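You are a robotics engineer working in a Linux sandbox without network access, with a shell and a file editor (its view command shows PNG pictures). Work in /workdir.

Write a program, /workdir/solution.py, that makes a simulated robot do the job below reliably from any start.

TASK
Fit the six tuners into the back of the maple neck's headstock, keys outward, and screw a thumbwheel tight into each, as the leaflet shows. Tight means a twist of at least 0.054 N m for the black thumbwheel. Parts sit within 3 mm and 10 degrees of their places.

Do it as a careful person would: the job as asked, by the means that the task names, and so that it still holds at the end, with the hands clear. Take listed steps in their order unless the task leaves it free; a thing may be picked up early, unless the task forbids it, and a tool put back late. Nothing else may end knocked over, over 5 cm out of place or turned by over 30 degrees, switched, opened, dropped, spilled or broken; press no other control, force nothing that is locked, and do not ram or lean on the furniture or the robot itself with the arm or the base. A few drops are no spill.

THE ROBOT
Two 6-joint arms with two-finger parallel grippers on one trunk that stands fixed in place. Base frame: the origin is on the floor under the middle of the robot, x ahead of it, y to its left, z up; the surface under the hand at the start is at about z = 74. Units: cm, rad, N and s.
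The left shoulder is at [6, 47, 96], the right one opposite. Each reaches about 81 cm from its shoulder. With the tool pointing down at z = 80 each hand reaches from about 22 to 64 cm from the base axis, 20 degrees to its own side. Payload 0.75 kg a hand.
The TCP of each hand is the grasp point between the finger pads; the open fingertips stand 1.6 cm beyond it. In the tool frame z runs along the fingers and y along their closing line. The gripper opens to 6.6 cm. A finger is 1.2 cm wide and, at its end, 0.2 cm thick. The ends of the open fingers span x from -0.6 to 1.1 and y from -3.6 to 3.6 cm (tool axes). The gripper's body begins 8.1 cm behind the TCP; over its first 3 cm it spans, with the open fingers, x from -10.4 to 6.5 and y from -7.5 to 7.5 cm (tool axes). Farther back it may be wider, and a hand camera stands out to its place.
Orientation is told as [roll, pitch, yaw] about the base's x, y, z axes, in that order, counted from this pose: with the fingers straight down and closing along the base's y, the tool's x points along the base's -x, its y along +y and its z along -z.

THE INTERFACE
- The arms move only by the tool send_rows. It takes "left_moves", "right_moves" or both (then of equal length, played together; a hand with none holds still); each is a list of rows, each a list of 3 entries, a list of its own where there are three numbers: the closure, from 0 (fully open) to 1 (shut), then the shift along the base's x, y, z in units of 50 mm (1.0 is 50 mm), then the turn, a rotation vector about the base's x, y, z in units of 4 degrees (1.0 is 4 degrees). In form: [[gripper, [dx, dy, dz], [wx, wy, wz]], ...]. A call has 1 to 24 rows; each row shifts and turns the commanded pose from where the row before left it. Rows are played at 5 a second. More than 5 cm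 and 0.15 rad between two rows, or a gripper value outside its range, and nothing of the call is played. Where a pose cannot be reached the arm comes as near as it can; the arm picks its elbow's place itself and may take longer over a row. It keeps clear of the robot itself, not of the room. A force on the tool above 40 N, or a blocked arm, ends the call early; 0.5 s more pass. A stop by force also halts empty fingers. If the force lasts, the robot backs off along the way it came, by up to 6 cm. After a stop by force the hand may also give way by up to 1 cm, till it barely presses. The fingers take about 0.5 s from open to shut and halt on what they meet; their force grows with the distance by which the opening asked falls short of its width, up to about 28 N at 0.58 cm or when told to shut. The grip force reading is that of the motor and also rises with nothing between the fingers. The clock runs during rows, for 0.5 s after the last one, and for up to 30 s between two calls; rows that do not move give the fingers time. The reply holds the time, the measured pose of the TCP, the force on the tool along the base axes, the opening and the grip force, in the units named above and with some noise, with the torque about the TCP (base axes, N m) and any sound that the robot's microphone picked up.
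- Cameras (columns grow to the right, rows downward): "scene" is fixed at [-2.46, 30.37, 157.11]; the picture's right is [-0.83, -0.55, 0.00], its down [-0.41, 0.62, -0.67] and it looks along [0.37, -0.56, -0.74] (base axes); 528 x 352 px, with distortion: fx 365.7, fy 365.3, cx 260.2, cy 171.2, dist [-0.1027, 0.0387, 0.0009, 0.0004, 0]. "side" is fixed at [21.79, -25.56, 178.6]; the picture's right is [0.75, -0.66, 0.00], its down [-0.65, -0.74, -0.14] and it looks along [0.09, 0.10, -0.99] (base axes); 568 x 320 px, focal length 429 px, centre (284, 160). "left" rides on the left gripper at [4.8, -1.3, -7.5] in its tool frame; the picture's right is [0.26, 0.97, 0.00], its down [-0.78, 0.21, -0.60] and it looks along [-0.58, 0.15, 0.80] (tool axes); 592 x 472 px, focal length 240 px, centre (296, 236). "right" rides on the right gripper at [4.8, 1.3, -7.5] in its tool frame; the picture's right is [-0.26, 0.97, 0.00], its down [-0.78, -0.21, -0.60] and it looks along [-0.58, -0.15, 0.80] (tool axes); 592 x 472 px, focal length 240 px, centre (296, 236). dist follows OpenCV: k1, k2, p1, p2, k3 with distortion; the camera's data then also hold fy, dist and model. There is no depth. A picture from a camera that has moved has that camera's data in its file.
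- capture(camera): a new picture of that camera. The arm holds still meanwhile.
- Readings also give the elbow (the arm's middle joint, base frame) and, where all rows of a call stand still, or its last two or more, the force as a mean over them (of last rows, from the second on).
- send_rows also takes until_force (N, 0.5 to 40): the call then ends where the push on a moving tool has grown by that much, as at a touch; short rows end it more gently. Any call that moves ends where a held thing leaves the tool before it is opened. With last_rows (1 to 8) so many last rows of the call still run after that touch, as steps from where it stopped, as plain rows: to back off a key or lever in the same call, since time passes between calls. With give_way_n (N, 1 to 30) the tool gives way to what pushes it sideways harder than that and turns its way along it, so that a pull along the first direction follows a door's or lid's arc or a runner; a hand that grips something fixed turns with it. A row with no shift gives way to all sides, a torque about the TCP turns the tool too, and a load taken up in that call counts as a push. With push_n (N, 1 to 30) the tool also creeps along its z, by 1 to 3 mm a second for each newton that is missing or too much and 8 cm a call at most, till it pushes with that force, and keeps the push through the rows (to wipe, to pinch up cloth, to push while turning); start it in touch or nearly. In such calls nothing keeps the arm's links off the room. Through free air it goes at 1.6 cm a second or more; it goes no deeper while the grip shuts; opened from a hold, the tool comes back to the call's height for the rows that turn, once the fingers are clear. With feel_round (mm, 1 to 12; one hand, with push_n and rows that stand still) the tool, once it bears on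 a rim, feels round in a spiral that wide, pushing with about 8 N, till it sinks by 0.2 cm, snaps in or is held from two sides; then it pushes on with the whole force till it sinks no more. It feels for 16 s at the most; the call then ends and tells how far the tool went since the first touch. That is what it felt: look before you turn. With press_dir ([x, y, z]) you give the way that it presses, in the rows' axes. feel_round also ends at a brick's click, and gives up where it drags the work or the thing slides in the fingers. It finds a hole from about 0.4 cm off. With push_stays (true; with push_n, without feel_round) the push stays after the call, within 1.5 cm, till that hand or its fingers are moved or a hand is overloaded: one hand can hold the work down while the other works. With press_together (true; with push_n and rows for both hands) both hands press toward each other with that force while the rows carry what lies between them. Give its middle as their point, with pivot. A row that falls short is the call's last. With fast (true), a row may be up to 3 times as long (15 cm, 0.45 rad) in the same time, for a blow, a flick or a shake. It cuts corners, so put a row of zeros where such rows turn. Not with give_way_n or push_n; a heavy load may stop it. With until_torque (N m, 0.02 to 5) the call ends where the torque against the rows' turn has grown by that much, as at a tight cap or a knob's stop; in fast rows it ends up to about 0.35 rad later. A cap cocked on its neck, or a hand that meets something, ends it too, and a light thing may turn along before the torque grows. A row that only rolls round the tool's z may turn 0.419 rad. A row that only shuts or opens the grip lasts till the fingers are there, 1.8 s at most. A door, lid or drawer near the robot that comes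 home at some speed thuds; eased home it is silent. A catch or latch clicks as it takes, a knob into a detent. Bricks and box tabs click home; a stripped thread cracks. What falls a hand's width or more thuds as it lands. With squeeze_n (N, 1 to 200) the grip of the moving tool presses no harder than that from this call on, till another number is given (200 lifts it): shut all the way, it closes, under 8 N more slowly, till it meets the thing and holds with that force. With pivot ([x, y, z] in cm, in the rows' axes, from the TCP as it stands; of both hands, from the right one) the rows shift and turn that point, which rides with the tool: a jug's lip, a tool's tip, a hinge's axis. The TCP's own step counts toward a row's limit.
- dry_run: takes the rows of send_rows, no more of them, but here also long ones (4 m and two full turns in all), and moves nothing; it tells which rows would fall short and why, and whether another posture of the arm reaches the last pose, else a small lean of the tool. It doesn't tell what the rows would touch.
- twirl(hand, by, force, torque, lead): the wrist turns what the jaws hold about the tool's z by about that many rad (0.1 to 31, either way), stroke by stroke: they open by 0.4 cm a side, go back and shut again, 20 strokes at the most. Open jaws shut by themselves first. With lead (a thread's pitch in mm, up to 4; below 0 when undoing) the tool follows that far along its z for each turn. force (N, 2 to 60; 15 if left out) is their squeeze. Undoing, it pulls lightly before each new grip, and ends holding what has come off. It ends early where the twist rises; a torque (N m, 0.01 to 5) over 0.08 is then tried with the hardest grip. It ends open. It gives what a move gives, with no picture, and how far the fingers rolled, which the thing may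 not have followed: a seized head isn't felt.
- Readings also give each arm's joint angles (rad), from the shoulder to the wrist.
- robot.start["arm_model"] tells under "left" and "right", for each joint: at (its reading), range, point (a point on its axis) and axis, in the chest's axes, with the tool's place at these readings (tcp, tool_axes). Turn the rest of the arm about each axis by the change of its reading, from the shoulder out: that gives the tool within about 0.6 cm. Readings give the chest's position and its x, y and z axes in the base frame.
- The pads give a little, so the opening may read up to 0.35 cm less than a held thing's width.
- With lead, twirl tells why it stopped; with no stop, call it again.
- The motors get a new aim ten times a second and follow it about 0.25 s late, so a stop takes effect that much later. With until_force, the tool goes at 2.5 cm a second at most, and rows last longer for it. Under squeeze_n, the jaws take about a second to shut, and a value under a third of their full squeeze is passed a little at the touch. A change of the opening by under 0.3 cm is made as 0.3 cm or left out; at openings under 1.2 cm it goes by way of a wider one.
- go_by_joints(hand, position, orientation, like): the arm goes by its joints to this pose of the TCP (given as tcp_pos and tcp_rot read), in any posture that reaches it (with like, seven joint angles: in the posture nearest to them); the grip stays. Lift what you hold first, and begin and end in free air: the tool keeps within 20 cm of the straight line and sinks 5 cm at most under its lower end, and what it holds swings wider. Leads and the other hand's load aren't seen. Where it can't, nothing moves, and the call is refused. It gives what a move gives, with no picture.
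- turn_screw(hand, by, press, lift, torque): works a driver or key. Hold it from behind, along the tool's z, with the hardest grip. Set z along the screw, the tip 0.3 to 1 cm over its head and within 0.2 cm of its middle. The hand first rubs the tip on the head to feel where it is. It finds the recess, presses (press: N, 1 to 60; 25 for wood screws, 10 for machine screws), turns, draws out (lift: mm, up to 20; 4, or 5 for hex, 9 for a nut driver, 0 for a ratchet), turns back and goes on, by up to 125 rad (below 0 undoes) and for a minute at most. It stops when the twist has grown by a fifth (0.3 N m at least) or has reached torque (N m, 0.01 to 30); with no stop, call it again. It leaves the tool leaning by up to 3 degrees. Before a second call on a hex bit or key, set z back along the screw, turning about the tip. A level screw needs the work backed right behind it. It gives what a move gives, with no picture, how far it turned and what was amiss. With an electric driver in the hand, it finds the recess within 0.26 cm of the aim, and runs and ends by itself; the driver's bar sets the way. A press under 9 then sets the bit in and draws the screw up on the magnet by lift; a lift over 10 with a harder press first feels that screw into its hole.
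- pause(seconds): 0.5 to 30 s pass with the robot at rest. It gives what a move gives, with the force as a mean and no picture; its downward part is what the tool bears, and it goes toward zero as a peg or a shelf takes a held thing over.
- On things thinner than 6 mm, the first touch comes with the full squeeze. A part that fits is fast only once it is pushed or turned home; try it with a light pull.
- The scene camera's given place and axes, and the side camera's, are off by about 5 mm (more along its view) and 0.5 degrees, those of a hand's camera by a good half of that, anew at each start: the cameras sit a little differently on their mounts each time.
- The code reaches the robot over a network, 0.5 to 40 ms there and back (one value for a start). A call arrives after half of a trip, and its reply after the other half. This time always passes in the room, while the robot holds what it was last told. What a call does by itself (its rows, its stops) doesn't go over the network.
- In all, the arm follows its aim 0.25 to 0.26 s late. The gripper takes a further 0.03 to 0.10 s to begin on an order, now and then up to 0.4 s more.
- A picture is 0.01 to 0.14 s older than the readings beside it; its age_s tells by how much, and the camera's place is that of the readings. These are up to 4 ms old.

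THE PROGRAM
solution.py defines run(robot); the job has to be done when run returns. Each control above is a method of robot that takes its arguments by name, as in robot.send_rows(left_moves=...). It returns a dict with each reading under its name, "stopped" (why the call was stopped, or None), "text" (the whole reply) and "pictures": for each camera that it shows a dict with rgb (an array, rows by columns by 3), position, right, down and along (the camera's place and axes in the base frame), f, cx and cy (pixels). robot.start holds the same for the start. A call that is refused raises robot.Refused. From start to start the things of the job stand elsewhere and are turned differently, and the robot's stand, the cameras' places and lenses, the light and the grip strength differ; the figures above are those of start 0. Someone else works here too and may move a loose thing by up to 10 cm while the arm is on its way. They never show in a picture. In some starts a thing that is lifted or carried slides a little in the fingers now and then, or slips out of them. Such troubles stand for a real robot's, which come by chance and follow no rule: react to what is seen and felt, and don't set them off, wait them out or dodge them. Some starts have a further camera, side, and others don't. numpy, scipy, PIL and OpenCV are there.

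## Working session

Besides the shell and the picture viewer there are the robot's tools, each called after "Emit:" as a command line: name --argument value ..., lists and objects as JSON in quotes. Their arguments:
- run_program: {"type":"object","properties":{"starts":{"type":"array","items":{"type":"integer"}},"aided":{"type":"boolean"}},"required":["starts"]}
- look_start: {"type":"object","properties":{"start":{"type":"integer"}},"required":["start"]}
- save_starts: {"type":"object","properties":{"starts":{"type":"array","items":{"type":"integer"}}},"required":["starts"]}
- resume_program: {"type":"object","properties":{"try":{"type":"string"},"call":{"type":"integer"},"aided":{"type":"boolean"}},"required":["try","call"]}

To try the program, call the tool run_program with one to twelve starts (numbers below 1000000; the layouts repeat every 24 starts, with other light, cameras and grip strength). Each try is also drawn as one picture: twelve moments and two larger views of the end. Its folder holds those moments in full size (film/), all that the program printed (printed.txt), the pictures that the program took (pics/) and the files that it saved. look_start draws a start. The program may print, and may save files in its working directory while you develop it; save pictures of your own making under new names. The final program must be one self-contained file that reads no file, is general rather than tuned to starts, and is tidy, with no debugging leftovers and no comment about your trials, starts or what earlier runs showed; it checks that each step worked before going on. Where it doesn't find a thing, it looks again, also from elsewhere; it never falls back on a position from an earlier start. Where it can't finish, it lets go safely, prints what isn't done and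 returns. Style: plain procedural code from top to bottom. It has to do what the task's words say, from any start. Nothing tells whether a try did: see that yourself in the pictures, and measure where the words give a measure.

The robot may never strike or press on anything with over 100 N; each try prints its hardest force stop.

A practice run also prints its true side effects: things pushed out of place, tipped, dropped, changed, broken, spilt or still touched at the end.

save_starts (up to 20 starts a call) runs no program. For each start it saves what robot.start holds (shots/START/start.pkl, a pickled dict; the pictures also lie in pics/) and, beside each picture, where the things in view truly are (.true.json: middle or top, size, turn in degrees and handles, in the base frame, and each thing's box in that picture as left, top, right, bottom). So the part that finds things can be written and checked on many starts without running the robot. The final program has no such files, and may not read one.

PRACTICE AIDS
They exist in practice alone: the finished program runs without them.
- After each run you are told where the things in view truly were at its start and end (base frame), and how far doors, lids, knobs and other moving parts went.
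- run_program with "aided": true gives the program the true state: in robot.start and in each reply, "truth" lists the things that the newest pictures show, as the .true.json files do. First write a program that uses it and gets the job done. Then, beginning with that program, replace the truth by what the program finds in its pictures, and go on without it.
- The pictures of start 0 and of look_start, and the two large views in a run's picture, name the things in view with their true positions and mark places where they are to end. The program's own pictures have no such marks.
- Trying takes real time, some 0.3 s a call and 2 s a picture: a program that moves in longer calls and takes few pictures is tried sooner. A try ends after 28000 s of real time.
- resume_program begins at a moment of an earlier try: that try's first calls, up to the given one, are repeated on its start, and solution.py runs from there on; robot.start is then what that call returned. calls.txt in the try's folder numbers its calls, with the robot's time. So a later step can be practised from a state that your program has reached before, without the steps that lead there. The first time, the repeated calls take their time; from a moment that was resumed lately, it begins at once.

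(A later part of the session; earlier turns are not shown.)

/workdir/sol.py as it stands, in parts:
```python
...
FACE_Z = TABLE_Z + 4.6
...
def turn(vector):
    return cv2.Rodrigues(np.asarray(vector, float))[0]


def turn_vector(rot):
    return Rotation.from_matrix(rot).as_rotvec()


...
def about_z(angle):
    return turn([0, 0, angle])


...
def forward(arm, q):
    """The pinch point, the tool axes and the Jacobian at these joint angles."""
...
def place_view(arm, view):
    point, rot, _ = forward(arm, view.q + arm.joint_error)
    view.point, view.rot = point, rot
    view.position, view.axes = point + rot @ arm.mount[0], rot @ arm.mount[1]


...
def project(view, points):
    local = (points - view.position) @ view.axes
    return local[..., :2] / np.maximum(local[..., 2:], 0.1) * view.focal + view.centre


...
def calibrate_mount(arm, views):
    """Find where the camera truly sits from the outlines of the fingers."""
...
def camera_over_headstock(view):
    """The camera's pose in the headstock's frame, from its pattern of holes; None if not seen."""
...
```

```bash
cd /workdir; cat src/c_cam.py src/z_dev.py src/x1.py src/x2.py
```

```text
# ---------------------------------------------------------------- the hand's camera

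def camera_axes(picture):
    axes = np.transpose([picture["right"], picture["down"], picture["along"]])
    return Rotation.from_matrix(axes).as_matrix()


def place_view(arm, view):
    point, rot, _ = forward(arm, view.q + arm.joint_error)
    view.point, view.rot = point, rot
    view.position, view.axes = point + rot @ arm.mount[0], rot @ arm.mount[1]


def snap(arm):
    picture = arm.robot.capture(camera="right")["pictures"]["right"]
    rot = camera_axes(picture) @ arm.given_mount[1].T
    view = SimpleNamespace(
        rgb=cv2.GaussianBlur(picture["rgb"].astype(np.float32), (0, 0), 0.6), focal=picture["f"],
        centre=np.array([picture["cx"], picture["cy"]]) - 0.5, opening=arm.opening,
        q=inverse(arm, picture["position"] - rot @ arm.given_mount[0], rot)[0])
    place_view(arm, view)
    return view


def project(view, points):
    local = (points - view.position) @ view.axes
    return local[..., :2] / np.maximum(local[..., 2:], 0.1) * view.focal + view.centre


def on_level(view, pixels, z):
    """Where the rays through pixels meet the level z."""
    flat = (np.asarray(pixels) - view.centre) / view.focal
    rays = np.concatenate([flat, np.ones(flat.shape[:-1] + (1,))], -1) @ view.axes.T
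    return view.position + rays * (z - view.position[2]) / np.minimum(rays[..., 2:], -1e-3)


def sample(image, pixels):
    """The image's values at pixels, interpolated."""
    flat = np.float32(pixels).reshape(-1, pixels.shape[-2], 2)
    values = cv2.remap(image, flat, None, cv2.INTER_LINEAR, borderMode=cv2.BORDER_REPLICATE)
    return values.reshape(pixels.shape[:-1] + image.shape[2:])


def bearing(arm, point):
    return np.degrees(np.arctan2(*(point - arm.shoulder)[1::-1]))


def viewing_pose(arm, target, distance, heading, lean):
    """The least leaning pose in reach that shows a target in the picture's free upper half."""
    for more in range(0, 60, 4):
        rot = leaning(heading, min(lean + more, 48))
        far = distance + max(lean + more - 48, 0) / 2
        point = target - rot @ (arm.mount[1] @ unit(np.array([0, -0.45, 1])) * far + arm.mount[0])
        point[2] = max(point[2], FACE_Z + 3.5 if target[2] > FACE_Z - 0.5 else FACE_Z + 1.5)
        if reachable(arm, point, rot):
            break
    return point, rot


def look_at(arm, target, distance, swing=0, lean=-5):
    """Take a picture of a place, from a heading that differs by swing from the arm's own."""
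    travel(arm, *viewing_pose(arm, target, distance, bearing(arm, target) + swing, lean), FULL_OPENING)
    return snap(arm)


def finger_edges(opening):
    """Points on the fingers' outlines in the tool frame, and the edges' directions there."""
    near = np.array([0.768, opening / 2 + 0.009, 1.612]) - PINCH
    far = np.array([-0.173, opening / 2 + 0.009, 1.623]) - PINCH
    outer = near + [0, 0.38, 0]
    edges = ((far, near, 8), (far + [-1.274, 0.36, -3.5], far, 16), (outer, outer + [0.51, 1.06, -2.5], 16))
    points, ways = [], []
    for side in (-1, 1):
        for a, b, count in edges:
            points.append((a + (b - a) * np.linspace(0.12, 0.88, count)[:, None]) * [1, side, 1])
            ways.append(np.tile((b - a) * [side, 1, side], (count, 1)))
    return np.vstack(points), np.vstack(ways)


def rising_edges(gray, pixels, normals, reach):
    """How far along each normal the steepest step from dark to light lies, and its strength."""
    steps = np.arange(-reach - 1.5, reach + 1.51, 0.25)
    values = sample(gray, pixels[:, None] + steps[:, None] * normals[:, None])
    slope = ndimage.gaussian_filter1d(values, 2, axis=1, order=1)
    rows, best = np.arange(len(pixels)), slope[:, 6:-6].argmax(1) + 6
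    a, b, c = (slope[rows, best + k] for k in (-1, 0, 1))
    offset = steps[best] + 0.25 * np.clip(0.5 * (a - c) / np.minimum(a - 2 * b + c, -1e-6), -1, 1)
    return offset, b / (values[rows, best] + 10)


def calibrate_mount(arm, views):
    """Find where the camera truly sits from the outlines of the fingers."""
    mount, axes = arm.mount
    for reach in (14, 8, 4, 2, 2):
        seen = []
        for view in views:
            eye = SimpleNamespace(position=mount, axes=axes, focal=view.focal, centre=view.centre)
            points, ways = finger_edges(view.opening)
            pixels = project(eye, points)
            normals = unit(project(eye, points + 0.01 * ways) - pixels)[:, ::-1] * [1, -1]
            offset, strength = rising_edges(view.rgb.mean(2), pixels, normals, reach)
            good = strength > 0.012
            seen.append((points[good], (pixels + offset[:, None] * normals)[good], normals[good]))
        points, pixels, normals = (np.vstack(part) for part in zip(*seen))

        def misfit(position):
            eye.position = position
            return np.r_[((project(eye, points) - pixels) * normals).sum(1), position - arm.given_mount[0]]

        mount = least_squares(misfit, mount, loss="soft_l1", f_scale=0.4).x
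    arm.mount = arm.finger_mount = (mount, axes)


# ---------------------------------------------------------------- the headstock

def hole_rims(view):
    """The rims of the dark round holes in light wood, as rings of pixels."""
    red = np.ascontiguousarray(view.rgb[..., 0])
    around = cv2.morphologyEx(red, cv2.MORPH_CLOSE, np.ones((45, 45), np.uint8))
    angles = np.linspace(0, 2 * np.pi, 24, endpoint=False)
    circle, steps = np.c_[np.cos(angles), np.sin(angles)], np.arange(-2.5, 3.6, 0.25)
    rims = []
    for share in (0.45, 0.6, 0.72):
        count, labels, stats, middles = cv2.connectedComponentsWithStats(np.uint8(red < share * around))
        for k in range(1, count):
            x, y, w, h, area = stats[k]
            if not 4 <= area <= 2500 or min(x, y, red.shape[1] - x - w, red.shape[0] - y - h) < 3:
                continue
            if any(np.linalg.norm(middles[k] - rim.mean(0)) < 3 + 0.3 * area ** 0.5 for rim in rims):
                continue
            spread = np.cov(np.nonzero(labels[y:y + h, x:x + w].T == k)) + np.eye(2) / 12
            variance, axes = np.linalg.eigh(spread)
            radii = 2 * np.sqrt(variance)
            if area < 0.85 * np.pi * radii.prod() or radii[0] < 0.25 * radii[1]:
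                continue
            ring, normals = middles[k] + (circle * radii) @ axes.T, unit((circle / radii) @ axes.T)
            colours = sample(view.rgb, ring[:, None] + steps[:, None] * normals[:, None])
            r, g, b = colours[:, -1].T
            if np.mean((r > 1.15 * g) & (r > 1.5 * b)) < 0.9:
                continue
            rim = []
            for pixel, normal, values in zip(ring, normals, colours[..., 0]):
                half = (values.min() + values[-3:].mean()) / 2
                dark = np.nonzero(values < half)[0]
                if len(dark) and dark[-1] < len(steps) - 1:
                    j = dark[-1]
                    rim.append(pixel + normal * np.interp(half, values[j:j + 2], steps[j:j + 2]))
            if len(rim) > 20:
                rims.append(np.array(rim))
    return rims


def circle_through(points):
    """Middle and radius of the level circle nearest to points."""
    flat = points[:, :2]
    a, b, c = np.linalg.lstsq(np.c_[2 * flat, np.ones(len(flat))], (flat ** 2).sum(1), rcond=None)[0]
    return np.array([a, b, np.sqrt(max(c + a * a + b * b, 0))])


def camera_over_headstock(view):
    """The camera's pose in the headstock's frame, from its pattern of holes; None if not seen."""
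    rims = hole_rims(view)
    if len(rims) < 7:
        return None
    circles = np.array([circle_through(on_level(view, rim, FACE_Z)) for rim in rims])
    alike = np.abs(circles[:, 2:] / HOLE_RADII - 1) < 0.4
    guesses = []
    for yaw in np.radians(np.arange(-24, 25, 6)):
        pattern = (ALL_HOLES @ about_z(yaw).T)[:, :2]
        for k, j in zip(*np.nonzero(alike[:, :6])):
            origin = circles[k, :2] - pattern[j]
            gaps = np.linalg.norm(circles[:, None, :2] - origin - pattern, axis=2) + 9 * ~alike
            guesses.append((np.minimum(gaps.min(0), 1).sum(), yaw, origin, gaps))
    if not guesses:
        return None
    _, yaw, origin, gaps = min(guesses, key=lambda guess: guess[0])
    pairs = [(rims[gaps[:, j].argmin()], j) for j in range(12) if gaps[:, j].min() < 1]
    if len(pairs) < 7 or sum(j < 6 for _, j in pairs) < 5:
        return None
    position, axes = (view.position - np.r_[origin, FACE_Z]) @ about_z(yaw), about_z(-yaw) @ view.axes
    eye = SimpleNamespace(focal=view.focal, centre=view.centre)

    def misfit(change):
        eye.position, eye.axes = position + change[:3], turn(change[3:]) @ axes
        return np.ravel([(circle_through(on_level(eye, rim, 0)) - np.r_[ALL_HOLES[j, :2], HOLE_RADII[j]])
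                         * [1, 1, 0.3] * view.focal / np.linalg.norm(ALL_HOLES[j] - position) for rim, j in pairs])

    fit = least_squares(misfit, np.zeros(6), loss="soft_l1", f_scale=0.2)
    return (eye.position, eye.axes) if np.std(misfit(fit.x)) < 0.25 else None


# ---- dev
import pickle,time
np.set_printoptions(precision=3,suppress=True,linewidth=200)
LOG=[];TAG=['']
_snap=snap;_play=play;_set_aim=set_aim
class Proxy:
    def __init__(s,r): s.r=r;s.start=r.start;s.Refused=r.Refused;s.truth=r.start.get('truth')
    def __getattr__(s,k): return getattr(s.r,k)
    def capture(s,**k):
        c=s.r.capture(**k);s.truth=c.get('truth');s.raw=c['pictures'][k['camera']];return c
def state(arm): return {k:v for k,v in vars(arm).items() if k not in('robot','reading')}
def snap(arm):
    v=_snap(arm);d={k:x for k,x in vars(v).items() if k!='rgb'}
    LOG.append(dict(kind='pic',tag=TAG[0],view=d,pic=arm.robot.raw,truth=arm.robot.truth,arm=state(arm),t=arm.reading['time']));return v
def play(arm,aims,opening=None,**o):
    r=_play(arm,aims,opening,**o)
    x=[l for l in arm.reading['text'].split('\n') if not l.startswith(('left','right','chest','time'))]
    if x: print('!!',arm.reading['time'],x)
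    LOG.append(dict(kind='go',tag=TAG[0],arm=state(arm),t=arm.reading['time'],rd={k:v for k,v in arm.reading.items() if k.startswith('right')}));return r
def dump(): pickle.dump(LOG,open('log.pkl','wb'))
def run(robot):
    robot=Proxy(robot);T=robot.start['truth']
    try:
        arm=take_arm(robot)
        TAG[0]='find';v=look_at(arm,np.array([52,-8,FACE_Z]),20);calibrate_mount(arm,[v]);print(arm.mount[0]-arm.given_mount[0]);place_view(arm,v)
        r=camera_over_headstock(v)
        if r is None:
            print('no head');n=[t for t in T if 'neck' in t['name']][0];O=np.array(n['centre'])+[0,24.2,1]
        else:
            Z=v.axes@r[1].T;O=v.position-Z@r[0];print(O,np.degrees(turn_vector(Z)));O[2]=FACE_Z
        TAG[0]='head'
        for sw,lean,d in((0,0,13),(-40,20,13),(-42,45,14),(0,45,14),(45,45,14),(40,15,14),(0,25,20)):
            v=look_at(arm,O,d,sw,lean);r=camera_over_headstock(v)
            if r is None: print('none');continue
            Z=v.axes@r[1].T;print((v.position-Z@r[0]).round(2),np.degrees(turn_vector(Z)).round(1))
        TAG[0]='survey'
        for k,y in enumerate((8,-6,-20,-34,-47)):
            for x in((-11,-23) if k%2==0 else(-23,-11)): look_at(arm,np.array([O[0]+x,O[1]+y,TABLE_Z]),24)
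        things=[t for t in T if 'side tuner' in t['name'] and t['tilt']>20]+[t for t in T if 'side tuner' in t['name'] and t['tilt']<20][::2]
        for t in things:
            TAG[0]='tuner'
            for sw,lean in((-35,0),(35,0),(-45,30)): look_at(arm,np.array(t['centre'])+[0,0,.5],13,sw,lean)
        W=sorted([t for t in T if 'black' in t['name']],key=lambda t:-t['tilt'])
        for t in W[:3]:
            TAG[0]='wheel'
            for sw,lean in((-30,0),(30,25)): look_at(arm,np.array(t['centre']),13,sw,lean)
    finally: dump()
def run(robot):
    robot=Proxy(robot)
    try:
        arm=take_arm(robot)
        travel(arm,np.array([38,-16,98.]),leaning(0,0),3.)
        R=leaning(-80,40);o=Rotation.from_matrix(R@TOOL_DOWN).as_euler('xyz')
        robot.go_by_joints(hand='left',position=[36,2,104],orientation=list(o))
        for h in(-100,-70,-40,-10,10,30,60,90,120,150,180):
            travel(arm,np.array([38,-16,98.]),leaning(h,0),3.)
            LOG.append(dict(kind='left',pic=robot.capture(camera='left')['pictures']['left'],arm=state(arm)))
    finally: dump()
```

Emit:
run_program --starts '[0,2,4,12,15,19]' --aided true

```text
start 0: the program ran to its end; ended at 128 s after 76 calls; force stops 0; side effects: none; picture: runs/018_start0/film.png
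truly, at the start (base frame, cm): treble side tuner middle [31.5, 7.7, 75.3], turned -34.0 degrees; treble side tuner middle [40.5, -5.5, 76.6], turned -90.0 degrees; treble side tuner middle [40.5, -11.0, 76.6], turned -90.0 degrees; bass side tuner middle [41.5, 7.4, 75.3], turned -157.0 degrees; bass side tuner middle [33.1, -5.5, 76.6], turned -90.0 degrees; bass side tuner middle [33.1, -11.0, 76.6], turned -90.0 degrees; black thumbwheel middle [29.0, -15.8, 74.8], turned -2.0 degrees; black thumbwheel middle [46.5, -18.2, 74.8], turned -6.0 degrees; black thumbwheel middle [29.2, -19.9, 74.8], turned 170.0 degrees; black thumbwheel middle [29.7, -25.0, 74.8], turned -121.0 degrees; black thumbwheel middle [46.2, -30.8, 74.8], turned 15.0 degrees; black thumbwheel middle [34.4, -41.0, 74.8], turned 170.0 degrees; tuner block middle [36.8, -5.8, 75.6], turned -90.0 degrees; maple guitar neck middle [54.3, -29.2, 77.6], turned -90.0 degrees; red tape gun middle [45.7, 19.4, 76.9], turned 2.0 degrees; thumbwheel block middle [38.3, -27.0, 74.8], turned -90.0 degrees
truly, at the end (base frame, cm): treble side tuner middle [31.5, 7.7, 75.3], turned -34.0 degrees; treble side tuner middle [40.5, -5.5, 76.6], turned -90.0 degrees; treble side tuner middle [40.5, -11.0, 76.6], turned -90.0 degrees; bass side tuner middle [41.5, 7.4, 75.3], turned -157.0 degrees; bass side tuner middle [33.1, -5.5, 76.6], turned -90.0 degrees; bass side tuner middle [33.1, -11.0, 76.6], turned -90.0 degrees; black thumbwheel middle [29.0, -15.8, 74.8], turned -2.0 degrees; black thumbwheel middle [46.5, -18.2, 74.8], turned -6.0 degrees; black thumbwheel middle [29.2, -19.9, 74.8], turned 170.0 degrees; black thumbwheel middle [29.7, -25.0, 74.8], turned -121.0 degrees; black thumbwheel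 middle [46.2, -30.8, 74.8], turned 15.0 degrees; black thumbwheel middle [34.4, -41.0, 74.8], turned 170.0 degrees; thumbwheel block middle [38.3, -27.0, 74.8], turned -90.0 degrees; tuner block middle [36.8, -5.8, 75.6], turned -90.0 degrees; maple guitar neck middle [54.3, -29.2, 77.6], turned -90.0 degrees; brown carton right bottom flap middle [34.8, 39.0, 74.4], turned to -0.0 degrees (shut 90.0, open 0.0)
truly, parts that move: brown carton right bottom flap turns from 90 (shut) to 0 (open) degrees: -0 at the start, -0 to -0 on the way, -0 at the end; brown carton back bottom flap turns from 90 (shut) to 0 (open) degrees: 0 at the start, 0 to 0 on the way, 0 at the end; brown carton right wall turns from 90 (shut) to 0 (open) degrees: 2 at the start, 2 to 2 on the way, 2 at the end
[-0.195 -0.161 -0.05 ]
[54.309 -4.866 78.777] [ 0.567  0.393 -2.132]
[54.21 -4.85 78.81] [ 0.9  0.6 -2.2]
[54.24 -4.81 78.73] [ 1.4  0.4 -1.9]
[54.06 -4.86 78.59] [ 2.   0.7 -1.3]
[54.26 -5.08 78.91] [ 1.4  1.  -2. ]
[54.42 -5.18 78.82] [-0.1  1.2 -2.4]
[54.25 -4.96 78.81] [ 0.4  0.5 -2.3]
[54.22 -4.9  78.83] [ 1.   0.7 -2.2]

start 2: the program ran to its end; ended at 123 s after 75 calls; force stops 0; side effects: none; picture: runs/018_start2/film.png
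truly, at the start (base frame, cm): treble side tuner middle [37.0, -1.8, 75.3], turned 97.0 degrees; treble side tuner middle [54.9, 0.3, 76.6], turned -80.0 degrees; treble side tuner middle [55.9, -5.1, 76.6], turned -80.0 degrees; bass side tuner middle [46.7, 4.5, 76.6], turned -80.0 degrees; bass side tuner middle [47.7, -0.9, 76.6], turned -80.0 degrees; bass side tuner middle [47.1, -15.2, 75.3], turned 164.0 degrees; black thumbwheel middle [41.7, -11.6, 74.8], turned 92.0 degrees; black thumbwheel middle [54.4, -40.1, 74.8], turned -78.0 degrees; black thumbwheel middle [54.5, -20.4, 74.8], turned -138.0 degrees; black thumbwheel middle [57.2, -13.0, 74.8], turned 64.0 degrees; black thumbwheel middle [39.4, -37.4, 74.8], turned 108.0 degrees; black thumbwheel middle [55.8, -28.2, 74.8], turned -82.0 degrees; tuner block middle [51.3, -0.5, 75.6], turned -80.0 degrees; thumbwheel block middle [48.3, -27.0, 74.8], turned -90.0 degrees; red tape gun middle [55.6, 19.4, 76.9], turned 2.0 degrees; maple guitar neck middle [64.3, -29.2, 77.6], turned -90.0 degrees
truly, at the end (base frame, cm): treble side tuner middle [37.0, -1.8, 75.3], turned 97.0 degrees; treble side tuner middle [54.9, 0.3, 76.6], turned -80.0 degrees; treble side tuner middle [55.9, -5.1, 76.6], turned -80.0 degrees; bass side tuner middle [46.7, 4.5, 76.6], turned -80.0 degrees; bass side tuner middle [47.7, -0.9, 76.6], turned -80.0 degrees; bass side tuner middle [47.1, -15.2, 75.3], turned 164.0 degrees; black thumbwheel middle [41.7, -11.6, 74.8], turned 92.0 degrees; black thumbwheel middle [54.5, -20.4, 74.8], turned -138.0 degrees; black thumbwheel middle [57.2, -13.0, 74.8], turned 64.0 degrees; black thumbwheel middle [39.4, -37.4, 74.8], turned 108.0 degrees; black thumbwheel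 middle [55.8, -28.2, 74.8], turned -82.0 degrees; thumbwheel block middle [48.3, -27.0, 74.8], turned -90.0 degrees; maple guitar neck middle [64.3, -29.2, 77.6], turned -90.0 degrees; tuner block middle [51.3, -0.5, 75.6], turned -80.0 degrees; tuner leaflet middle [82.2, -19.9, 87.3], turned -92.0 degrees; brown carton right bottom flap middle [44.8, 39.0, 74.4], turned to -0.0 degrees (shut 90.0, open 0.0)
truly, parts that move: brown carton right bottom flap turns from 90 (shut) to 0 (open) degrees: -0 at the start, -0 to -0 on the way, -0 at the end; brown carton back bottom flap turns from 90 (shut) to 0 (open) degrees: 0 at the start, 0 to 0 on the way, 0 at the end
[ 0.051 -0.272  0.199]
no head
[64.45 -4.94 78.5 ] [-2.2 -1.1  1.9]
[64.54 -4.82 78.79] [-2.6 -0.8  2. ]
[64.58 -4.83 78.92] [-2.6 -0.8  1.8]
[64.3  -4.84 78.5 ] [-2.3 -1.2  2. ]
[64.17 -4.89 78.1 ] [-1.7 -1.2  1.7]
[64.2  -4.87 78.19] [-1.8 -1.3  1.7]
[64.52 -5.07 78.51] [-2.1 -1.1  1.9]

start 4: the program ran to its end; ended at 117 s after 69 calls; force stops 0; side effects: none; picture: runs/018_start4/film.png
truly, at the start (base frame, cm): treble side tuner middle [43.1, 3.8, 76.6], turned -88.0 degrees; treble side tuner middle [43.4, -1.7, 76.6], turned -88.0 degrees; treble side tuner middle [43.6, -7.2, 76.6], turned -88.0 degrees; bass side tuner middle [35.8, 3.5, 76.6], turned -88.0 degrees; bass side tuner middle [36.0, -2.0, 76.6], turned -88.0 degrees; bass side tuner middle [36.3, -7.5, 76.6], turned -88.0 degrees; black thumbwheel middle [29.0, -26.9, 74.8], turned -49.0 degrees; black thumbwheel middle [34.0, -29.1, 75.6], turned -123.0 degrees; black thumbwheel middle [46.0, -42.0, 74.8], turned 51.0 degrees; black thumbwheel middle [32.7, -40.8, 74.8], turned -32.0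 degrees; black thumbwheel middle [30.6, -15.2, 74.8], turned 65.0 degrees; black thumbwheel middle [47.1, -31.1, 74.8], turned -91.0 degrees; tuner block middle [39.7, -2.0, 75.6], turned -88.0 degrees; thumbwheel block middle [38.3, -27.0, 74.8], turned -90.0 degrees; maple guitar neck middle [54.3, -29.2, 77.6], turned -90.0 degrees; red tape gun middle [45.7, 19.4, 76.9], turned 2.0 degrees
truly, at the end (base frame, cm): treble side tuner middle [43.1, 3.8, 76.6], turned -88.0 degrees; treble side tuner middle [43.4, -1.7, 76.6], turned -88.0 degrees; treble side tuner middle [43.6, -7.2, 76.6], turned -88.0 degrees; bass side tuner middle [35.8, 3.5, 76.6], turned -88.0 degrees; bass side tuner middle [36.0, -2.0, 76.6], turned -88.0 degrees; bass side tuner middle [36.3, -7.5, 76.6], turned -88.0 degrees; black thumbwheel middle [29.0, -26.9, 74.8], turned -49.0 degrees; black thumbwheel middle [34.0, -29.1, 75.6], turned -123.0 degrees; black thumbwheel middle [46.0, -42.0, 74.8], turned 51.0 degrees; black thumbwheel middle [32.7, -40.8, 74.8], turned -32.0 degrees; black thumbwheel middle [30.6, -15.2, 74.8], turned 65.0 degrees; black thumbwheel middle [47.1, -31.1, 74.8], turned -91.0 degrees; maple guitar neck middle [54.3, -29.2, 77.6], turned -90.0 degrees; thumbwheel block middle [38.3, -27.0, 74.8], turned -90.0 degrees; tuner leaflet middle [72.8, -17.7, 87.3], turned -95.0 degrees; brown carton right bottom flap middle [34.8, 39.0, 74.4], turned to -0.0 degrees (shut 90.0, open 0.0)
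truly, parts that move: brown carton right bottom flap turns from 90 (shut) to 0 (open) degrees: -0 at the start, -0 to -0 on the way, -0 at the end; brown carton back bottom flap turns from 90 (shut) to 0 (open) degrees: 0 at the start, 0 to 0 on the way, 0 at the end; brown carton right wall turns from 90 (shut) to 0 (open) degrees: 2 at the start, 2 to 2 on the way, 2 at the end
[ 0.255 -0.134  0.071]
[53.69  -4.136 79.05 ] [ 4.813  2.868 -2.103]
[53.95 -4.82 78.88] [ 4.8  3.1 -2.8]
[53.83 -4.91 78.38] [ 4.8  3.1 -2.5]
none
[54.71 -5.88 78.99] [ 4.5  2.8 -4.5]
none
[54.08 -4.74 79.34] [ 4.6  3.  -2.8]
[53.91 -4.77 78.91] [ 4.7  3.  -3.4]

start 12: the program ran to its end; ended at 145 s after 82 calls; force stops 0; side effects: none; picture: runs/018_start12/film.png
truly, at the start (base frame, cm): treble side tuner middle [45.1, 6.9, 75.3], turned -3.0 degrees; treble side tuner middle [40.5, -5.5, 76.6], turned -90.0 degrees; treble side tuner middle [40.5, -11.0, 76.6], turned -90.0 degrees; bass side tuner middle [35.5, 6.5, 75.3], turned -29.0 degrees; bass side tuner middle [33.1, -5.5, 76.6], turned -90.0 degrees; bass side tuner middle [36.5, -17.4, 74.8], turned -36.0 degrees; black thumbwheel middle [29.2, -15.6, 74.8], turned 91.0 degrees; black thumbwheel middle [39.2, -40.6, 74.8], turned -168.0 degrees; black thumbwheel middle [33.5, -37.0, 74.8], turned 86.0 degrees; black thumbwheel middle [46.5, -37.2, 74.8], turned -167.0 degrees; black thumbwheel middle [28.6, -25.0, 74.8], turned -161.0 degrees; black thumbwheel middle [46.1, -28.7, 74.8], turned 65.0 degrees; thumbwheel block middle [38.3, -27.0, 74.8], turned -90.0 degrees; maple guitar neck middle [54.3, -29.2, 77.6], turned -90.0 degrees; tuner block middle [36.8, -5.7, 75.6], turned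 -90.0 degrees; red tape gun middle [45.7, 19.4, 76.9], turned 2.0 degrees
truly, at the end (base frame, cm): treble side tuner middle [45.1, 6.9, 75.3], turned -3.0 degrees; treble side tuner middle [40.5, -5.5, 76.6], turned -90.0 degrees; treble side tuner middle [40.5, -11.0, 76.6], turned -90.0 degrees; bass side tuner middle [35.5, 6.5, 75.3], turned -29.0 degrees; bass side tuner middle [33.1, -5.5, 76.6], turned -90.0 degrees; bass side tuner middle [36.5, -17.4, 74.8], turned -36.0 degrees; black thumbwheel middle [29.2, -15.6, 74.8], turned 91.0 degrees; black thumbwheel middle [39.2, -40.6, 74.8], turned -168.0 degrees; black thumbwheel middle [33.5, -37.0, 74.8], turned 86.0 degrees; black thumbwheel middle [46.5, -37.2, 74.8], turned -167.0 degrees; black thumbwheel middle [28.6, -25.0, 74.8], turned -161.0 degrees; black thumbwheel middle [46.1, -28.7, 74.8], turned 65.0 degrees; thumbwheel block middle [38.3, -27.0, 74.8], turned -90.0 degrees; maple guitar neck middle [54.3, -29.2, 77.6], turned -90.0 degrees; tuner block middle [36.8, -5.7, 75.6], turned -90.0 degrees; brown carton right bottom flap middle [34.8, 39.0, 74.4], turned to -0.0 degrees (shut 90.0, open 0.0)
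truly, parts that move: brown carton right bottom flap turns from 90 (shut) to 0 (open) degrees: -0 at the start, -0 to -0 on the way, -0 at the end; brown carton back bottom flap turns from 90 (shut) to 0 (open) degrees: 0 at the start, 0 to 0 on the way, 0 at the end; brown carton right wall turns from 90 (shut) to 0 (open) degrees: 2 at the start, 2 to 2 on the way, 2 at the end
[-0.009  0.028 -0.215]
[55.105 -4.249 78.923] [-0.513 -3.812 -2.28 ]
[54.27 -3.86 78.85] [ 0.1 -3.5 -1.7]
[54.25 -3.63 79.17] [ 0.8 -4.2 -0.7]
none
none
[53.73 -4.56 77.9 ] [-2.5 -1.  -2. ]
[54.22 -4.19 78.43] [-1.2 -2.5 -2.5]
[54.45 -3.91 79.15] [ 0.3 -3.3 -1. ]

start 15: the program ran to its end; ended at 131 s after 77 calls; force stops 0; side effects: none; picture: runs/018_start15/film.png
truly, at the start (base frame, cm): treble side tuner middle [37.8, 4.6, 75.3], turned 176.0 degrees; treble side tuner middle [42.3, -5.2, 76.6], turned -88.0 degrees; treble side tuner middle [42.5, -10.7, 76.6], turned -88.0 degrees; bass side tuner middle [34.8, 0.0, 76.6], turned -88.0 degrees; bass side tuner middle [35.0, -5.5, 76.6], turned -88.0 degrees; bass side tuner middle [35.2, -11.0, 76.6], turned -88.0 degrees; black thumbwheel middle [43.0, -21.3, 74.9], turned -25.0 degrees; black thumbwheel middle [40.2, -40.1, 74.8], turned 91.0 degrees; black thumbwheel middle [33.2, -38.8, 74.8], turned -100.0 degrees; black thumbwheel middle [29.4, -5.9, 74.8], turned 54.0 degrees; black thumbwheel middle [28.5, -15.2, 74.8], turned 3.0 degrees; black thumbwheel middle [30.0, -19.6, 74.8], turned -57.0 degrees; maple guitar neck middle [54.3, -29.2, 77.6], turned -90.0 degrees; thumbwheel block middle [39.1, -28.2, 74.8], turned -111.0 degrees; tuner block middle [38.7, -5.6, 75.6], turned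 -88.0 degrees; red tape gun middle [45.7, 19.4, 76.9], turned 2.0 degrees
truly, at the end (base frame, cm): treble side tuner middle [37.8, 4.6, 75.3], turned 176.0 degrees; treble side tuner middle [42.3, -5.2, 76.6], turned -88.0 degrees; treble side tuner middle [42.5, -10.7, 76.6], turned -88.0 degrees; bass side tuner middle [34.8, 0.0, 76.6], turned -88.0 degrees; bass side tuner middle [35.0, -5.5, 76.6], turned -88.0 degrees; bass side tuner middle [35.2, -11.0, 76.6], turned -88.0 degrees; black thumbwheel middle [43.0, -21.3, 74.9], turned -25.0 degrees; black thumbwheel middle [40.2, -40.1, 74.8], turned 91.0 degrees; black thumbwheel middle [33.2, -38.8, 74.8], turned -100.0 degrees; black thumbwheel middle [29.4, -5.9, 74.8], turned 54.0 degrees; black thumbwheel middle [28.5, -15.2, 74.8], turned 3.0 degrees; black thumbwheel middle [30.0, -19.6, 74.8], turned -57.0 degrees; thumbwheel block middle [39.1, -28.2, 74.8], turned -111.0 degrees; maple guitar neck middle [54.3, -29.2, 77.6], turned -90.0 degrees; tuner block middle [38.7, -5.6, 75.6], turned -88.0 degrees; brown carton right bottom flap middle [34.8, 39.0, 74.4], turned to -0.0 degrees (shut 90.0, open 0.0)
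truly, parts that move: brown carton right bottom flap turns from 90 (shut) to 0 (open) degrees: -0 at the start, -0 to -0 on the way, -0 at the end; brown carton back bottom flap turns from 90 (shut) to 0 (open) degrees: 0 at the start, 0 to 0 on the way, 0 at the end; brown carton right wall turns from 90 (shut) to 0 (open) degrees: 2 at the start, 2 to 2 on the way, 2 at the end
[-0.116 -0.306  0.496]
[54.237 -5.449 78.56 ] [-0.33   1.581  0.324]
[54.5  -5.5  78.54] [-0.5  1.6  0.2]
[54.49 -5.71 78.47] [-0.9  1.6 -0.3]
[54.94 -6.21 78.45] [-1.4  0.6 -1.4]
[54.81 -5.78 78.2 ] [-1.   1.2 -0.7]
[54.52 -4.99 78.92] [0.8 1.  0.6]
[54.41 -5.31 78.64] [-0.2  1.5  0.5]
[54.35 -5.66 78.27] [-0.8  1.5 -0.1]

start 19: the program ran to its end; ended at 122 s after 71 calls; force stops 0; side effects: none; picture: runs/018_start19/film.png
truly, at the start (base frame, cm): treble side tuner middle [42.5, 0.0, 76.6], turned -88.0 degrees; treble side tuner middle [42.7, -5.5, 76.6], turned -88.0 degrees; treble side tuner middle [42.9, -11.0, 76.6], turned -88.0 degrees; bass side tuner middle [35.2, -0.2, 76.6], turned -88.0 degrees; bass side tuner middle [35.3, -5.7, 76.6], turned -88.0 degrees; bass side tuner middle [35.5, -11.2, 76.6], turned -88.0 degrees; black thumbwheel middle [30.6, -29.2, 74.8], turned 130.0 degrees; black thumbwheel middle [32.7, -49.2, 74.8], turned 9.0 degrees; black thumbwheel middle [34.3, -19.4, 74.8], turned 49.0 degrees; black thumbwheel middle [47.2, -26.2, 74.8], turned 173.0 degrees; black thumbwheel middle [27.5, -38.0, 74.8], turned 161.0 degrees; black thumbwheel middle [46.2, -32.8, 74.8], turned 77.0 degrees; tuner block middle [39.0, -5.8, 75.6], turned -88.0 degrees; thumbwheel block middle [38.3, -32.0, 74.8], turned -90.0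 degrees; maple guitar neck middle [54.3, -34.2, 77.6], turned -90.0 degrees; red tape gun middle [45.7, 14.4, 76.9], turned 2.0 degrees
truly, at the end (base frame, cm): treble side tuner middle [42.5, 0.0, 76.6], turned -88.0 degrees; treble side tuner middle [42.7, -5.5, 76.6], turned -88.0 degrees; treble side tuner middle [42.9, -11.0, 76.6], turned -88.0 degrees; bass side tuner middle [35.2, -0.2, 76.6], turned -88.0 degrees; bass side tuner middle [35.3, -5.7, 76.6], turned -88.0 degrees; bass side tuner middle [35.5, -11.2, 76.6], turned -88.0 degrees; black thumbwheel middle [30.6, -29.2, 74.8], turned 130.0 degrees; black thumbwheel middle [32.7, -49.2, 74.8], turned 9.0 degrees; black thumbwheel middle [34.3, -19.4, 74.8], turned 49.0 degrees; black thumbwheel middle [47.2, -26.2, 74.8], turned 173.0 degrees; black thumbwheel middle [27.5, -38.0, 74.8], turned 161.0 degrees; black thumbwheel middle [46.2, -32.8, 74.8], turned 77.0 degrees; thumbwheel block middle [38.3, -32.0, 74.8], turned -90.0 degrees; tuner block middle [39.0, -5.8, 75.6], turned -88.0 degrees; maple guitar neck middle [54.3, -34.2, 77.6], turned -90.0 degrees; brown carton back bottom flap middle [34.4, 37.5, 75.1], turned to 0.0 degrees (shut 90.0, open 0.0)
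truly, parts that move: brown carton back bottom flap turns from 90 (shut) to 0 (open) degrees: 0 at the start, 0 to 0 on the way, 0 at the end; brown carton right bottom flap turns from 90 (shut) to 0 (open) degrees: -0 at the start, -0 to -0 on the way, -0 at the end; brown carton right wall turns from 90 (shut) to 0 (open) degrees: 2 at the start, 2 to 2 on the way, 2 at the end
[-0.448 -0.337  0.401]
[ 54.498 -10.299  78.654] [-1.164 -0.062 -0.271]
[ 54.43 -10.13  78.56] [-1.2 -0.  -0. ]
[ 54.47 -10.11  78.68] [-0.9 -0.3 -0. ]
[54.61 -9.87 78.91] [-0.6 -0.9  0.2]
none
[54.   -9.73 78.41] [-0.7  0.6  1.1]
[ 54.37 -10.09  78.5 ] [-1.3  0.2  0.1]
[ 54.38 -10.1   78.5 ] [-1.   0.1  0.3]
```

```bash
cd /workdir; cat t6.py; cat sheet.py; cat mod0.py; ls v; ls runs/018_start0 runs/018_start0/pics | head -20
```

```text
from vis0 import *
st=pickle.load(open('shots/8/start.pkl','rb'));k=Kin(st,'right')
O=np.array([49.3,-10.1,78.6,0])
cm=np.array([4.82,1.28,-7.48]);Rm=Rot.from_matrix([[-0.256,-0.776,-0.577],[0.967,-0.205,-0.153],[0.001,-0.597,0.803]]).as_matrix()
D=[]
for e in pics('runs/004_start8','head'):
    c,R=campose(e['pic']);T=R@Rm.T;q=k.ik(c-T@cm,T,np.array(e['rd']['right_joint angles'])[ACT])
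    r=head_pose(e['pic'],O);print(r[2:]);D.append((q,r[0],r[1]))
off=np.array([.04,-.191,.275])
def res(x):
    o=[]
    for q,c,R in D:
        p,T=k.fk(q+x[:6]);Z=rv([0,0,x[12]])
        o.append(np.r_[(p+T@(cm+off+x[13:16])-(O[:3]+x[9:12]+Z@(c-O[:3])))/.05,lg(T@rv(x[6:9])@Rm@(Z@R).T)/.003])
    return np.r_[np.ravel(o),x[:6]/.05,x[6:9]/.005,x[9:12]/[.05,1,.05],x[12]/.003,x[13:16]/.03]
s=least_squares(res,np.zeros(16));print(s.x);print(s.fun[:66].reshape(-1,6)*[.5,.5,.5,.17,.17,.17])
import sys,pickle,cv2,numpy as np
# sheet.py run tagprefix cols scale crop [idx]
run,tag,cols,sc=sys.argv[1],sys.argv[2],int(sys.argv[3]),float(sys.argv[4])
crop=[int(x) for x in sys.argv[5].split(',')] if len(sys.argv)>5 and sys.argv[5]!='-' else None
L=[e for e in pickle.load(open(run+'/log.pkl','rb')) if e['kind']=='pic']
sel=[(i,e) for i,e in enumerate(L) if e['tag'].startswith(tuple(tag.split(',')))]
if len(sys.argv)>6: sel=[(i,e) for i,e in sel if i in eval(sys.argv[6])]
ims=[]
for i,e in sel:
    im=e['pic']['rgb'][:,:,::-1].copy()
    if crop: im=im[crop[1]:crop[3],crop[0]:crop[2]]
    im=cv2.resize(im,None,fx=sc,fy=sc,interpolation=cv2.INTER_CUBIC if sc>1 else cv2.INTER_AREA)
    cv2.putText(im,f"{i} {e['tag']}",(3,14),0,0.5,(0,255,255),1); ims.append(im)
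h=max(i.shape[0] for i in ims);w=max(i.shape[1] for i in ims)
M=np.zeros(((len(ims)+cols-1)//cols*h,cols*w,3),np.uint8)
for k,i in enumerate(ims): M[k//cols*h:k//cols*h+i.shape[0],k%cols*w:k%cols*w+i.shape[1]]=i
cv2.imwrite('v/a.png',M)
from vis0 import *
CM={'right':np.array([4.82,1.28,-7.48]),'left':np.array([4.82,-1.28,-7.48])}
RM={'right':Rot.from_matrix([[-0.256,-0.776,-0.577],[0.967,-0.205,-0.153],[0.001,-0.597,0.803]]).as_matrix(),
    'left':Rot.from_matrix([[0.256,-0.776,-0.577],[0.967,0.205,0.153],[0.0,-0.597,0.803]]).as_matrix()}
CAL8=dict(dq=np.array([.009,.003,-.006,-.005,-.005,-.014]),rot=np.array([.002,.001,-.004]),off=np.array([-.005,-.169,.291]))
def truecam(k,pic,rd,h,cal):
    c,R=campose(pic);T=R@RM[h].T;q=k.ik(c-T@CM[h],T,np.array(rd[h+'_joint angles'])[ACT])
    p,T=k.fk(q+cal['dq']);return p+T@(CM[h]+cal['off']),T@rv(cal['rot'])@RM[h]
def ring(r,z,n=20,c=(0,0)):
    t=np.arange(n)*2*np.pi/n;return np.c_[c[0]+r*np.cos(t),c[1]+r*np.sin(t),np.full(n,z)]
def ycyl(x,z,r,y0,y1): 
    a=ring(r,0,12);return np.vstack([np.c_[x+a[:,0],np.full(12,y),z+a[:,1]] for y in(y0,y1)])
def rbox(lo,hi,r):
    lo=np.array(lo)+r;hi=np.array(hi)-r
    d=np.array([[a,b,c] for a in(-1,0,1) for b in(-1,0,1) for c in(-1,0,1) if a or b or c],float);d/=np.linalg.norm(d,axis=1)[:,None]
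    return np.array([np.where(s,hi,lo)+r*u for s in np.ndindex(2,2,2) for u in d if np.all(u*(2*np.array(s)-1)>=0)])
def tuner(m=None):
    m=dict(dict(r=.95,h=1.05,top=1.4,rt=.4,bx0=-1.3,bx1=-.55,by0=-.55,by1=1.55,bz0=0,bz1=.9,kx=-.9,kz=.5,kw=.9,ky0=2.35,ky1=3.87,kt=.35,kr=.28,rb=.45,lb=.9,rp=.28,px=-1.05,py=.8,lp=.4),**(m or{}))
    g=type('o',(),m)
    return dict(drum=np.vstack([ring(g.r,0),ring(g.r,g.h),ring(g.rt,g.top)]),box=rbox([g.bx0,g.by0,g.bz0],[g.bx1,g.by1,g.bz1],.1),
      collar=ycyl(g.kx,g.kz,.33,g.by1,g.by1+.3),shaft=ycyl(g.kx,g.kz,.17,g.by1,g.ky0),key=rbox([g.kx-g.kw,g.ky0,g.kz-g.kt],[g.kx+g.kw,g.ky1,g.kz+g.kt],g.kr),
      bush=np.vstack([ring(g.rb,0),ring(g.rb,-g.lb)]),post=np.vstack([ring(g.rp,0),ring(g.rp,-2.6)]),pin=np.vstack([ring(.12,z,8,(g.px,g.py)) for z in(0,-g.lp)]),hole=ring(.3,g.top))
def overlay(pic,c,R,items,half=45,sc=5,centre=None,gam=.7):
    cen=proj(pic,c,R,centre).round().astype(int)
    im=cv2.getRectSubPix(np.ascontiguousarray(pic['rgb'][:,:,::-1]),(2*half+1,2*half+1),(float(cen[0]),float(cen[1])))
    im=cv2.resize((255*(im/255.)**gam).astype(np.uint8),None,fx=sc,fy=sc,interpolation=cv2.INTER_CUBIC)
    for X in items:
        P=(proj(pic,c,R,X)-cen+half+.5)*sc-.5
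        cv2.polylines(im,[np.int32(cv2.convexHull(np.float32(P))*8)],True,(0,0,255),1,cv2.LINE_AA,3)
    return im
def grid(ims,cols,f='v/a.png'):
    h=max(i.shape[0] for i in ims);w=max(i.shape[1] for i in ims)
    M=np.zeros(((len(ims)+cols-1)//cols*h,cols*w,3),np.uint8)
    for k,i in enumerate(ims): M[k//cols*h:k//cols*h+i.shape[0],k%cols*w:k%cols*w+i.shape[1]]=i
    cv2.imwrite(f,M)
a.png
b.png
c.png
runs/018_start0:
calls.txt
film
film.png
log.pkl
pics
printed.txt
solution.py

runs/018_start0/pics:
000_left.json
000_left.png
000_right.json
000_right.png
000_scene.json
000_scene.png
000_side.json
000_side.png
005_right.json
005_right.png
```

```bash
cd /workdir; cat > off.py <<'EOF'
import pickle,sys,copy,time
from sol import *
import sol
np.set_printoptions(precision=3,suppress=True,linewidth=200)
def load(run): return pickle.load(open('runs/'+run+'/log.pkl','rb'))
def mkarm(e): return SimpleNamespace(**copy.deepcopy(e['arm']))
def mkview(e,arm=None):
    v=SimpleNamespace(**copy.deepcopy(e['view']));v.rgb=cv2.GaussianBlur(e['pic']['rgb'].astype(np.float32),(0,0),0.6);v.raw=e['pic']['rgb'];v.truth=e['truth'];v.tag=e['tag']
    if arm is not None: place_view(arm,v)
    return v
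def pics(L,*tags): return [e for e in L if e['kind']=='pic' and (not tags or e['tag'].startswith(tags))]
def grid(ims,cols,f='v/a.png'):
    h=max(i.shape[0] for i in ims);w=max(i.shape[1] for i in ims)
    M=np.zeros(((len(ims)+cols-1)//cols*h,cols*w,3),np.uint8)
    for k,i in enumerate(ims): M[k//cols*h:k//cols*h+i.shape[0],k%cols*w:k%cols*w+i.shape[1]]=i
    cv2.imwrite(f,M)
def bgr(v,gam=1): return np.ascontiguousarray((255*(v.raw[:,:,::-1]/255.)**gam).astype(np.uint8))
def label(im,t): cv2.putText(im,str(t),(3,14),0,0.5,(0,255,255),1);return im
def crop(v,centre,items=(),half=45,sc=4,gam=.7,pts=()):
    cen=project(v,np.array(centre,float)).round().astype(int)
    im=cv2.getRectSubPix(bgr(v,gam),(2*half+1,2*half+1),(float(cen[0]),float(cen[1])))
    im=cv2.resize(im,None,fx=sc,fy=sc,interpolation=cv2.INTER_CUBIC)
    for X in items:
        P=(project(v,X)-cen+half+.5)*sc-.5
        cv2.polylines(im,[np.int32(cv2.convexHull(np.float32(P))*8)],True,(0,0,255),1,cv2.LINE_AA,3)
    for X in pts:
        for p in ((project(v,X)-cen+half+.5)*sc-.5).reshape(-1,2): cv2.circle(im,tuple(int(a) for a in p.round()),1,(0,0,255),-1)
    return im
EOF
cat > t20.py <<'EOF'
from off import *
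def fit(arm,obs,sig=(0.05,0.005,0.03)):
    def res(x):
        o=[];Z=about_z(x[12]);O=np.r_[x[9:11],FACE_Z+x[11]]
        for q,(c,R) in obs:
            p,T,_=forward(arm,q+x[:6])
            o.append(np.r_[(p+T@turn(x[6:9])@(arm.finger_mount[0]+x[13:16])-O-Z@c)/.05,turn_vector(T@turn(x[6:9])@arm.finger_mount[1]@(Z@R).T)/.003])
        return np.r_[np.ravel(o),x[:6]/sig[0],x[6:9]/sig[1],x[11]/.03,x[12]/.01,x[13:16]/sig[2]]
    x=np.zeros(16);x[9:11]=54,-5
    s=least_squares(res,x,loss='soft_l1',f_scale=2);return s.x,s.fun[:6*len(obs)].reshape(-1,6)*[.5,.5,.5,.17,.17,.17]
if __name__=='__main__':
  for s in(0,2,4,12,15,19):
    L=load(f'018_start{s}');P=pics(L,'head','find');arm=mkarm(P[-1])
    V=[mkview(e,arm) for e in P];calibrate_mount(arm,V[:1]);m0=arm.mount[0];calibrate_mount(arm,V);print(s,m0-arm.given_mount[0],arm.mount[0]-arm.given_mount[0])
    obs=[(v.q,camera_over_headstock(v)) for v in V];obs=[o for o in obs if o[1] is not None]
    x,r=fit(arm,obs);print(x);print(r.round(2))
EOF
python3 t20.py
```

```text
0 [-0.195 -0.161 -0.05 ] [-0.194 -0.16  -0.053]
[ 0.004  0.005 -0.006 -0.009  0.012 -0.033 -0.001 -0.008 -0.    54.087 -4.975  0.009 -0.     0.007 -0.013  0.014]
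[[ 0.16  0.38  0.25 -0.08  0.08  0.01]
 [-0.09  0.09  0.01  0.01 -0.    0.01]
 [-0.04 -0.1  -0.2   0.01 -0.03  0.03]
 [-0.04 -0.01 -0.18 -0.04 -0.04  0.05]
 [ 0.22 -0.15  0.33 -0.01  0.01  0.  ]
 [ 0.13 -0.34  0.13 -0.02  0.06 -0.04]
 [-0.33 -0.24 -0.27  0.01  0.   -0.01]
 [-0.02  0.38  0.2  -0.   -0.   -0.  ]]
2 [ 0.051 -0.272  0.199] [ 0.05  -0.274  0.195]
[-0.008  0.01  -0.02   0.026  0.001  0.027 -0.001  0.002  0.    64.699 -4.781  0.005  0.     0.028  0.006 -0.014]
[[-0.01 -0.03 -0.14 -0.   -0.02 -0.03]
 [-0.19 -0.57 -1.48 -0.04 -0.06  0.17]
 [ 0.06 -0.27 -0.29 -0.02 -0.1  -0.01]
 [ 0.42  0.14  0.29 -0.01 -0.03 -0.07]
 [-0.06  0.12  0.59 -0.02  0.07  0.02]
 [-0.3   0.05  0.54 -0.04  0.02 -0.03]
 [ 0.09  0.53  0.12 -0.04 -0.03 -0.07]]
4 [ 0.254 -0.134  0.071] [ 0.254 -0.134  0.059]
[ 0.016  0.007 -0.003 -0.087  0.013 -0.022  0.005 -0.001 -0.    54.437 -5.794  0.003 -0.001  0.007 -0.028  0.001]
[[ 0.56 -0.16 -0.13  0.06  0.09 -0.01]
 [-0.01 -0.16  0.09  0.03  0.03  0.02]
 [ 0.34  0.28  0.17 -0.05  0.04  0.02]
 [-0.69  0.8   0.25  0.05  0.03  0.1 ]
 [-0.3  -0.65 -0.27  0.06  0.04  0.01]
 [ 0.05 -0.03 -0.01 -0.03 -0.04 -0.01]]
12 [-0.009  0.028 -0.215] [-0.009  0.026 -0.212]
[-0.016  0.007 -0.012  0.058  0.051 -0.053  0.002  0.002 -0.001 53.31  -4.394  0.002  0.001  0.015  0.007  0.001]
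[[ 0.62  0.22  0.29 -0.04  0.09 -0.01]
 [-0.06  0.03 -0.1   0.03 -0.06 -0.07]
 [-0.14 -0.38 -0.03  0.01 -0.05 -0.01]
 [-0.11 -0.03  0.04  0.01 -0.01  0.03]
 [-0.2   0.18 -0.08  0.05  0.   -0.  ]
 [-0.02 -0.04 -0.06  0.   -0.04  0.03]]
15 [-0.116 -0.306  0.495] [-0.118 -0.307  0.494]
[ 0.008  0.006 -0.008 -0.017 -0.027  0.014 -0.002  0.002 -0.    54.964 -4.886  0.003 -0.     0.023  0.038 -0.008]
[[ 0.03  0.23  0.29  0.09 -0.09 -0.02]
 [ 0.13 -0.07 -0.11  0.    0.04 -0.01]
 [-0.35 -0.41 -0.14  0.01 -0.08 -0.02]
 [-0.18 -0.4  -0.28 -0.08 -0.09  0.06]
 [ 0.52 -0.24  0.17 -0.05 -0.04 -0.08]
 [ 0.1   0.32  0.17 -0.01  0.05 -0.08]
 [-0.28  0.42 -0.03 -0.05 -0.01 -0.03]
 [ 0.06  0.15  0.02 -0.1   0.02 -0.01]]
19 [-0.448 -0.338  0.401] [-0.448 -0.337  0.401]
[-0.005  0.     0.     0.021 -0.012 -0.01   0.003 -0.    -0.    54.553 -9.8    0.004  0.     0.009  0.033  0.002]
[[ 0.34 -0.01  0.16  0.01  0.02 -0.01]
 [-0.15 -0.13 -0.28 -0.06 -0.06 -0.03]
 [-0.26 -0.34 -0.    0.03 -0.01 -0.01]
 [-0.35  0.   -0.03 -0.05 -0.03 -0.01]
 [ 0.09  0.27  0.14  0.01  0.01 -0.03]
 [ 0.09  0.17 -0.12 -0.    0.02 -0.02]
 [ 0.24  0.03  0.25 -0.02  0.   -0.01]]
```

```bash
cd /workdir; cat > t21.py <<'EOF'
from off import *
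L=load(sys.argv[1]);P=pics(L,*sys.argv[2].split(','))
sc=float(sys.argv[4])
if len(sys.argv)>5: P=[P[i] for i in eval(sys.argv[5])]
grid([label(cv2.resize(bgr(mkview(e)),None,fx=sc,fy=sc,interpolation=cv2.INTER_AREA),f"{i} {e['tag']}") for i,e in enumerate(P)],int(sys.argv[3]))
EOF
python3 t21.py 018_start12 survey 3 0.9 'range(9)'
```

```text
(no output)
```

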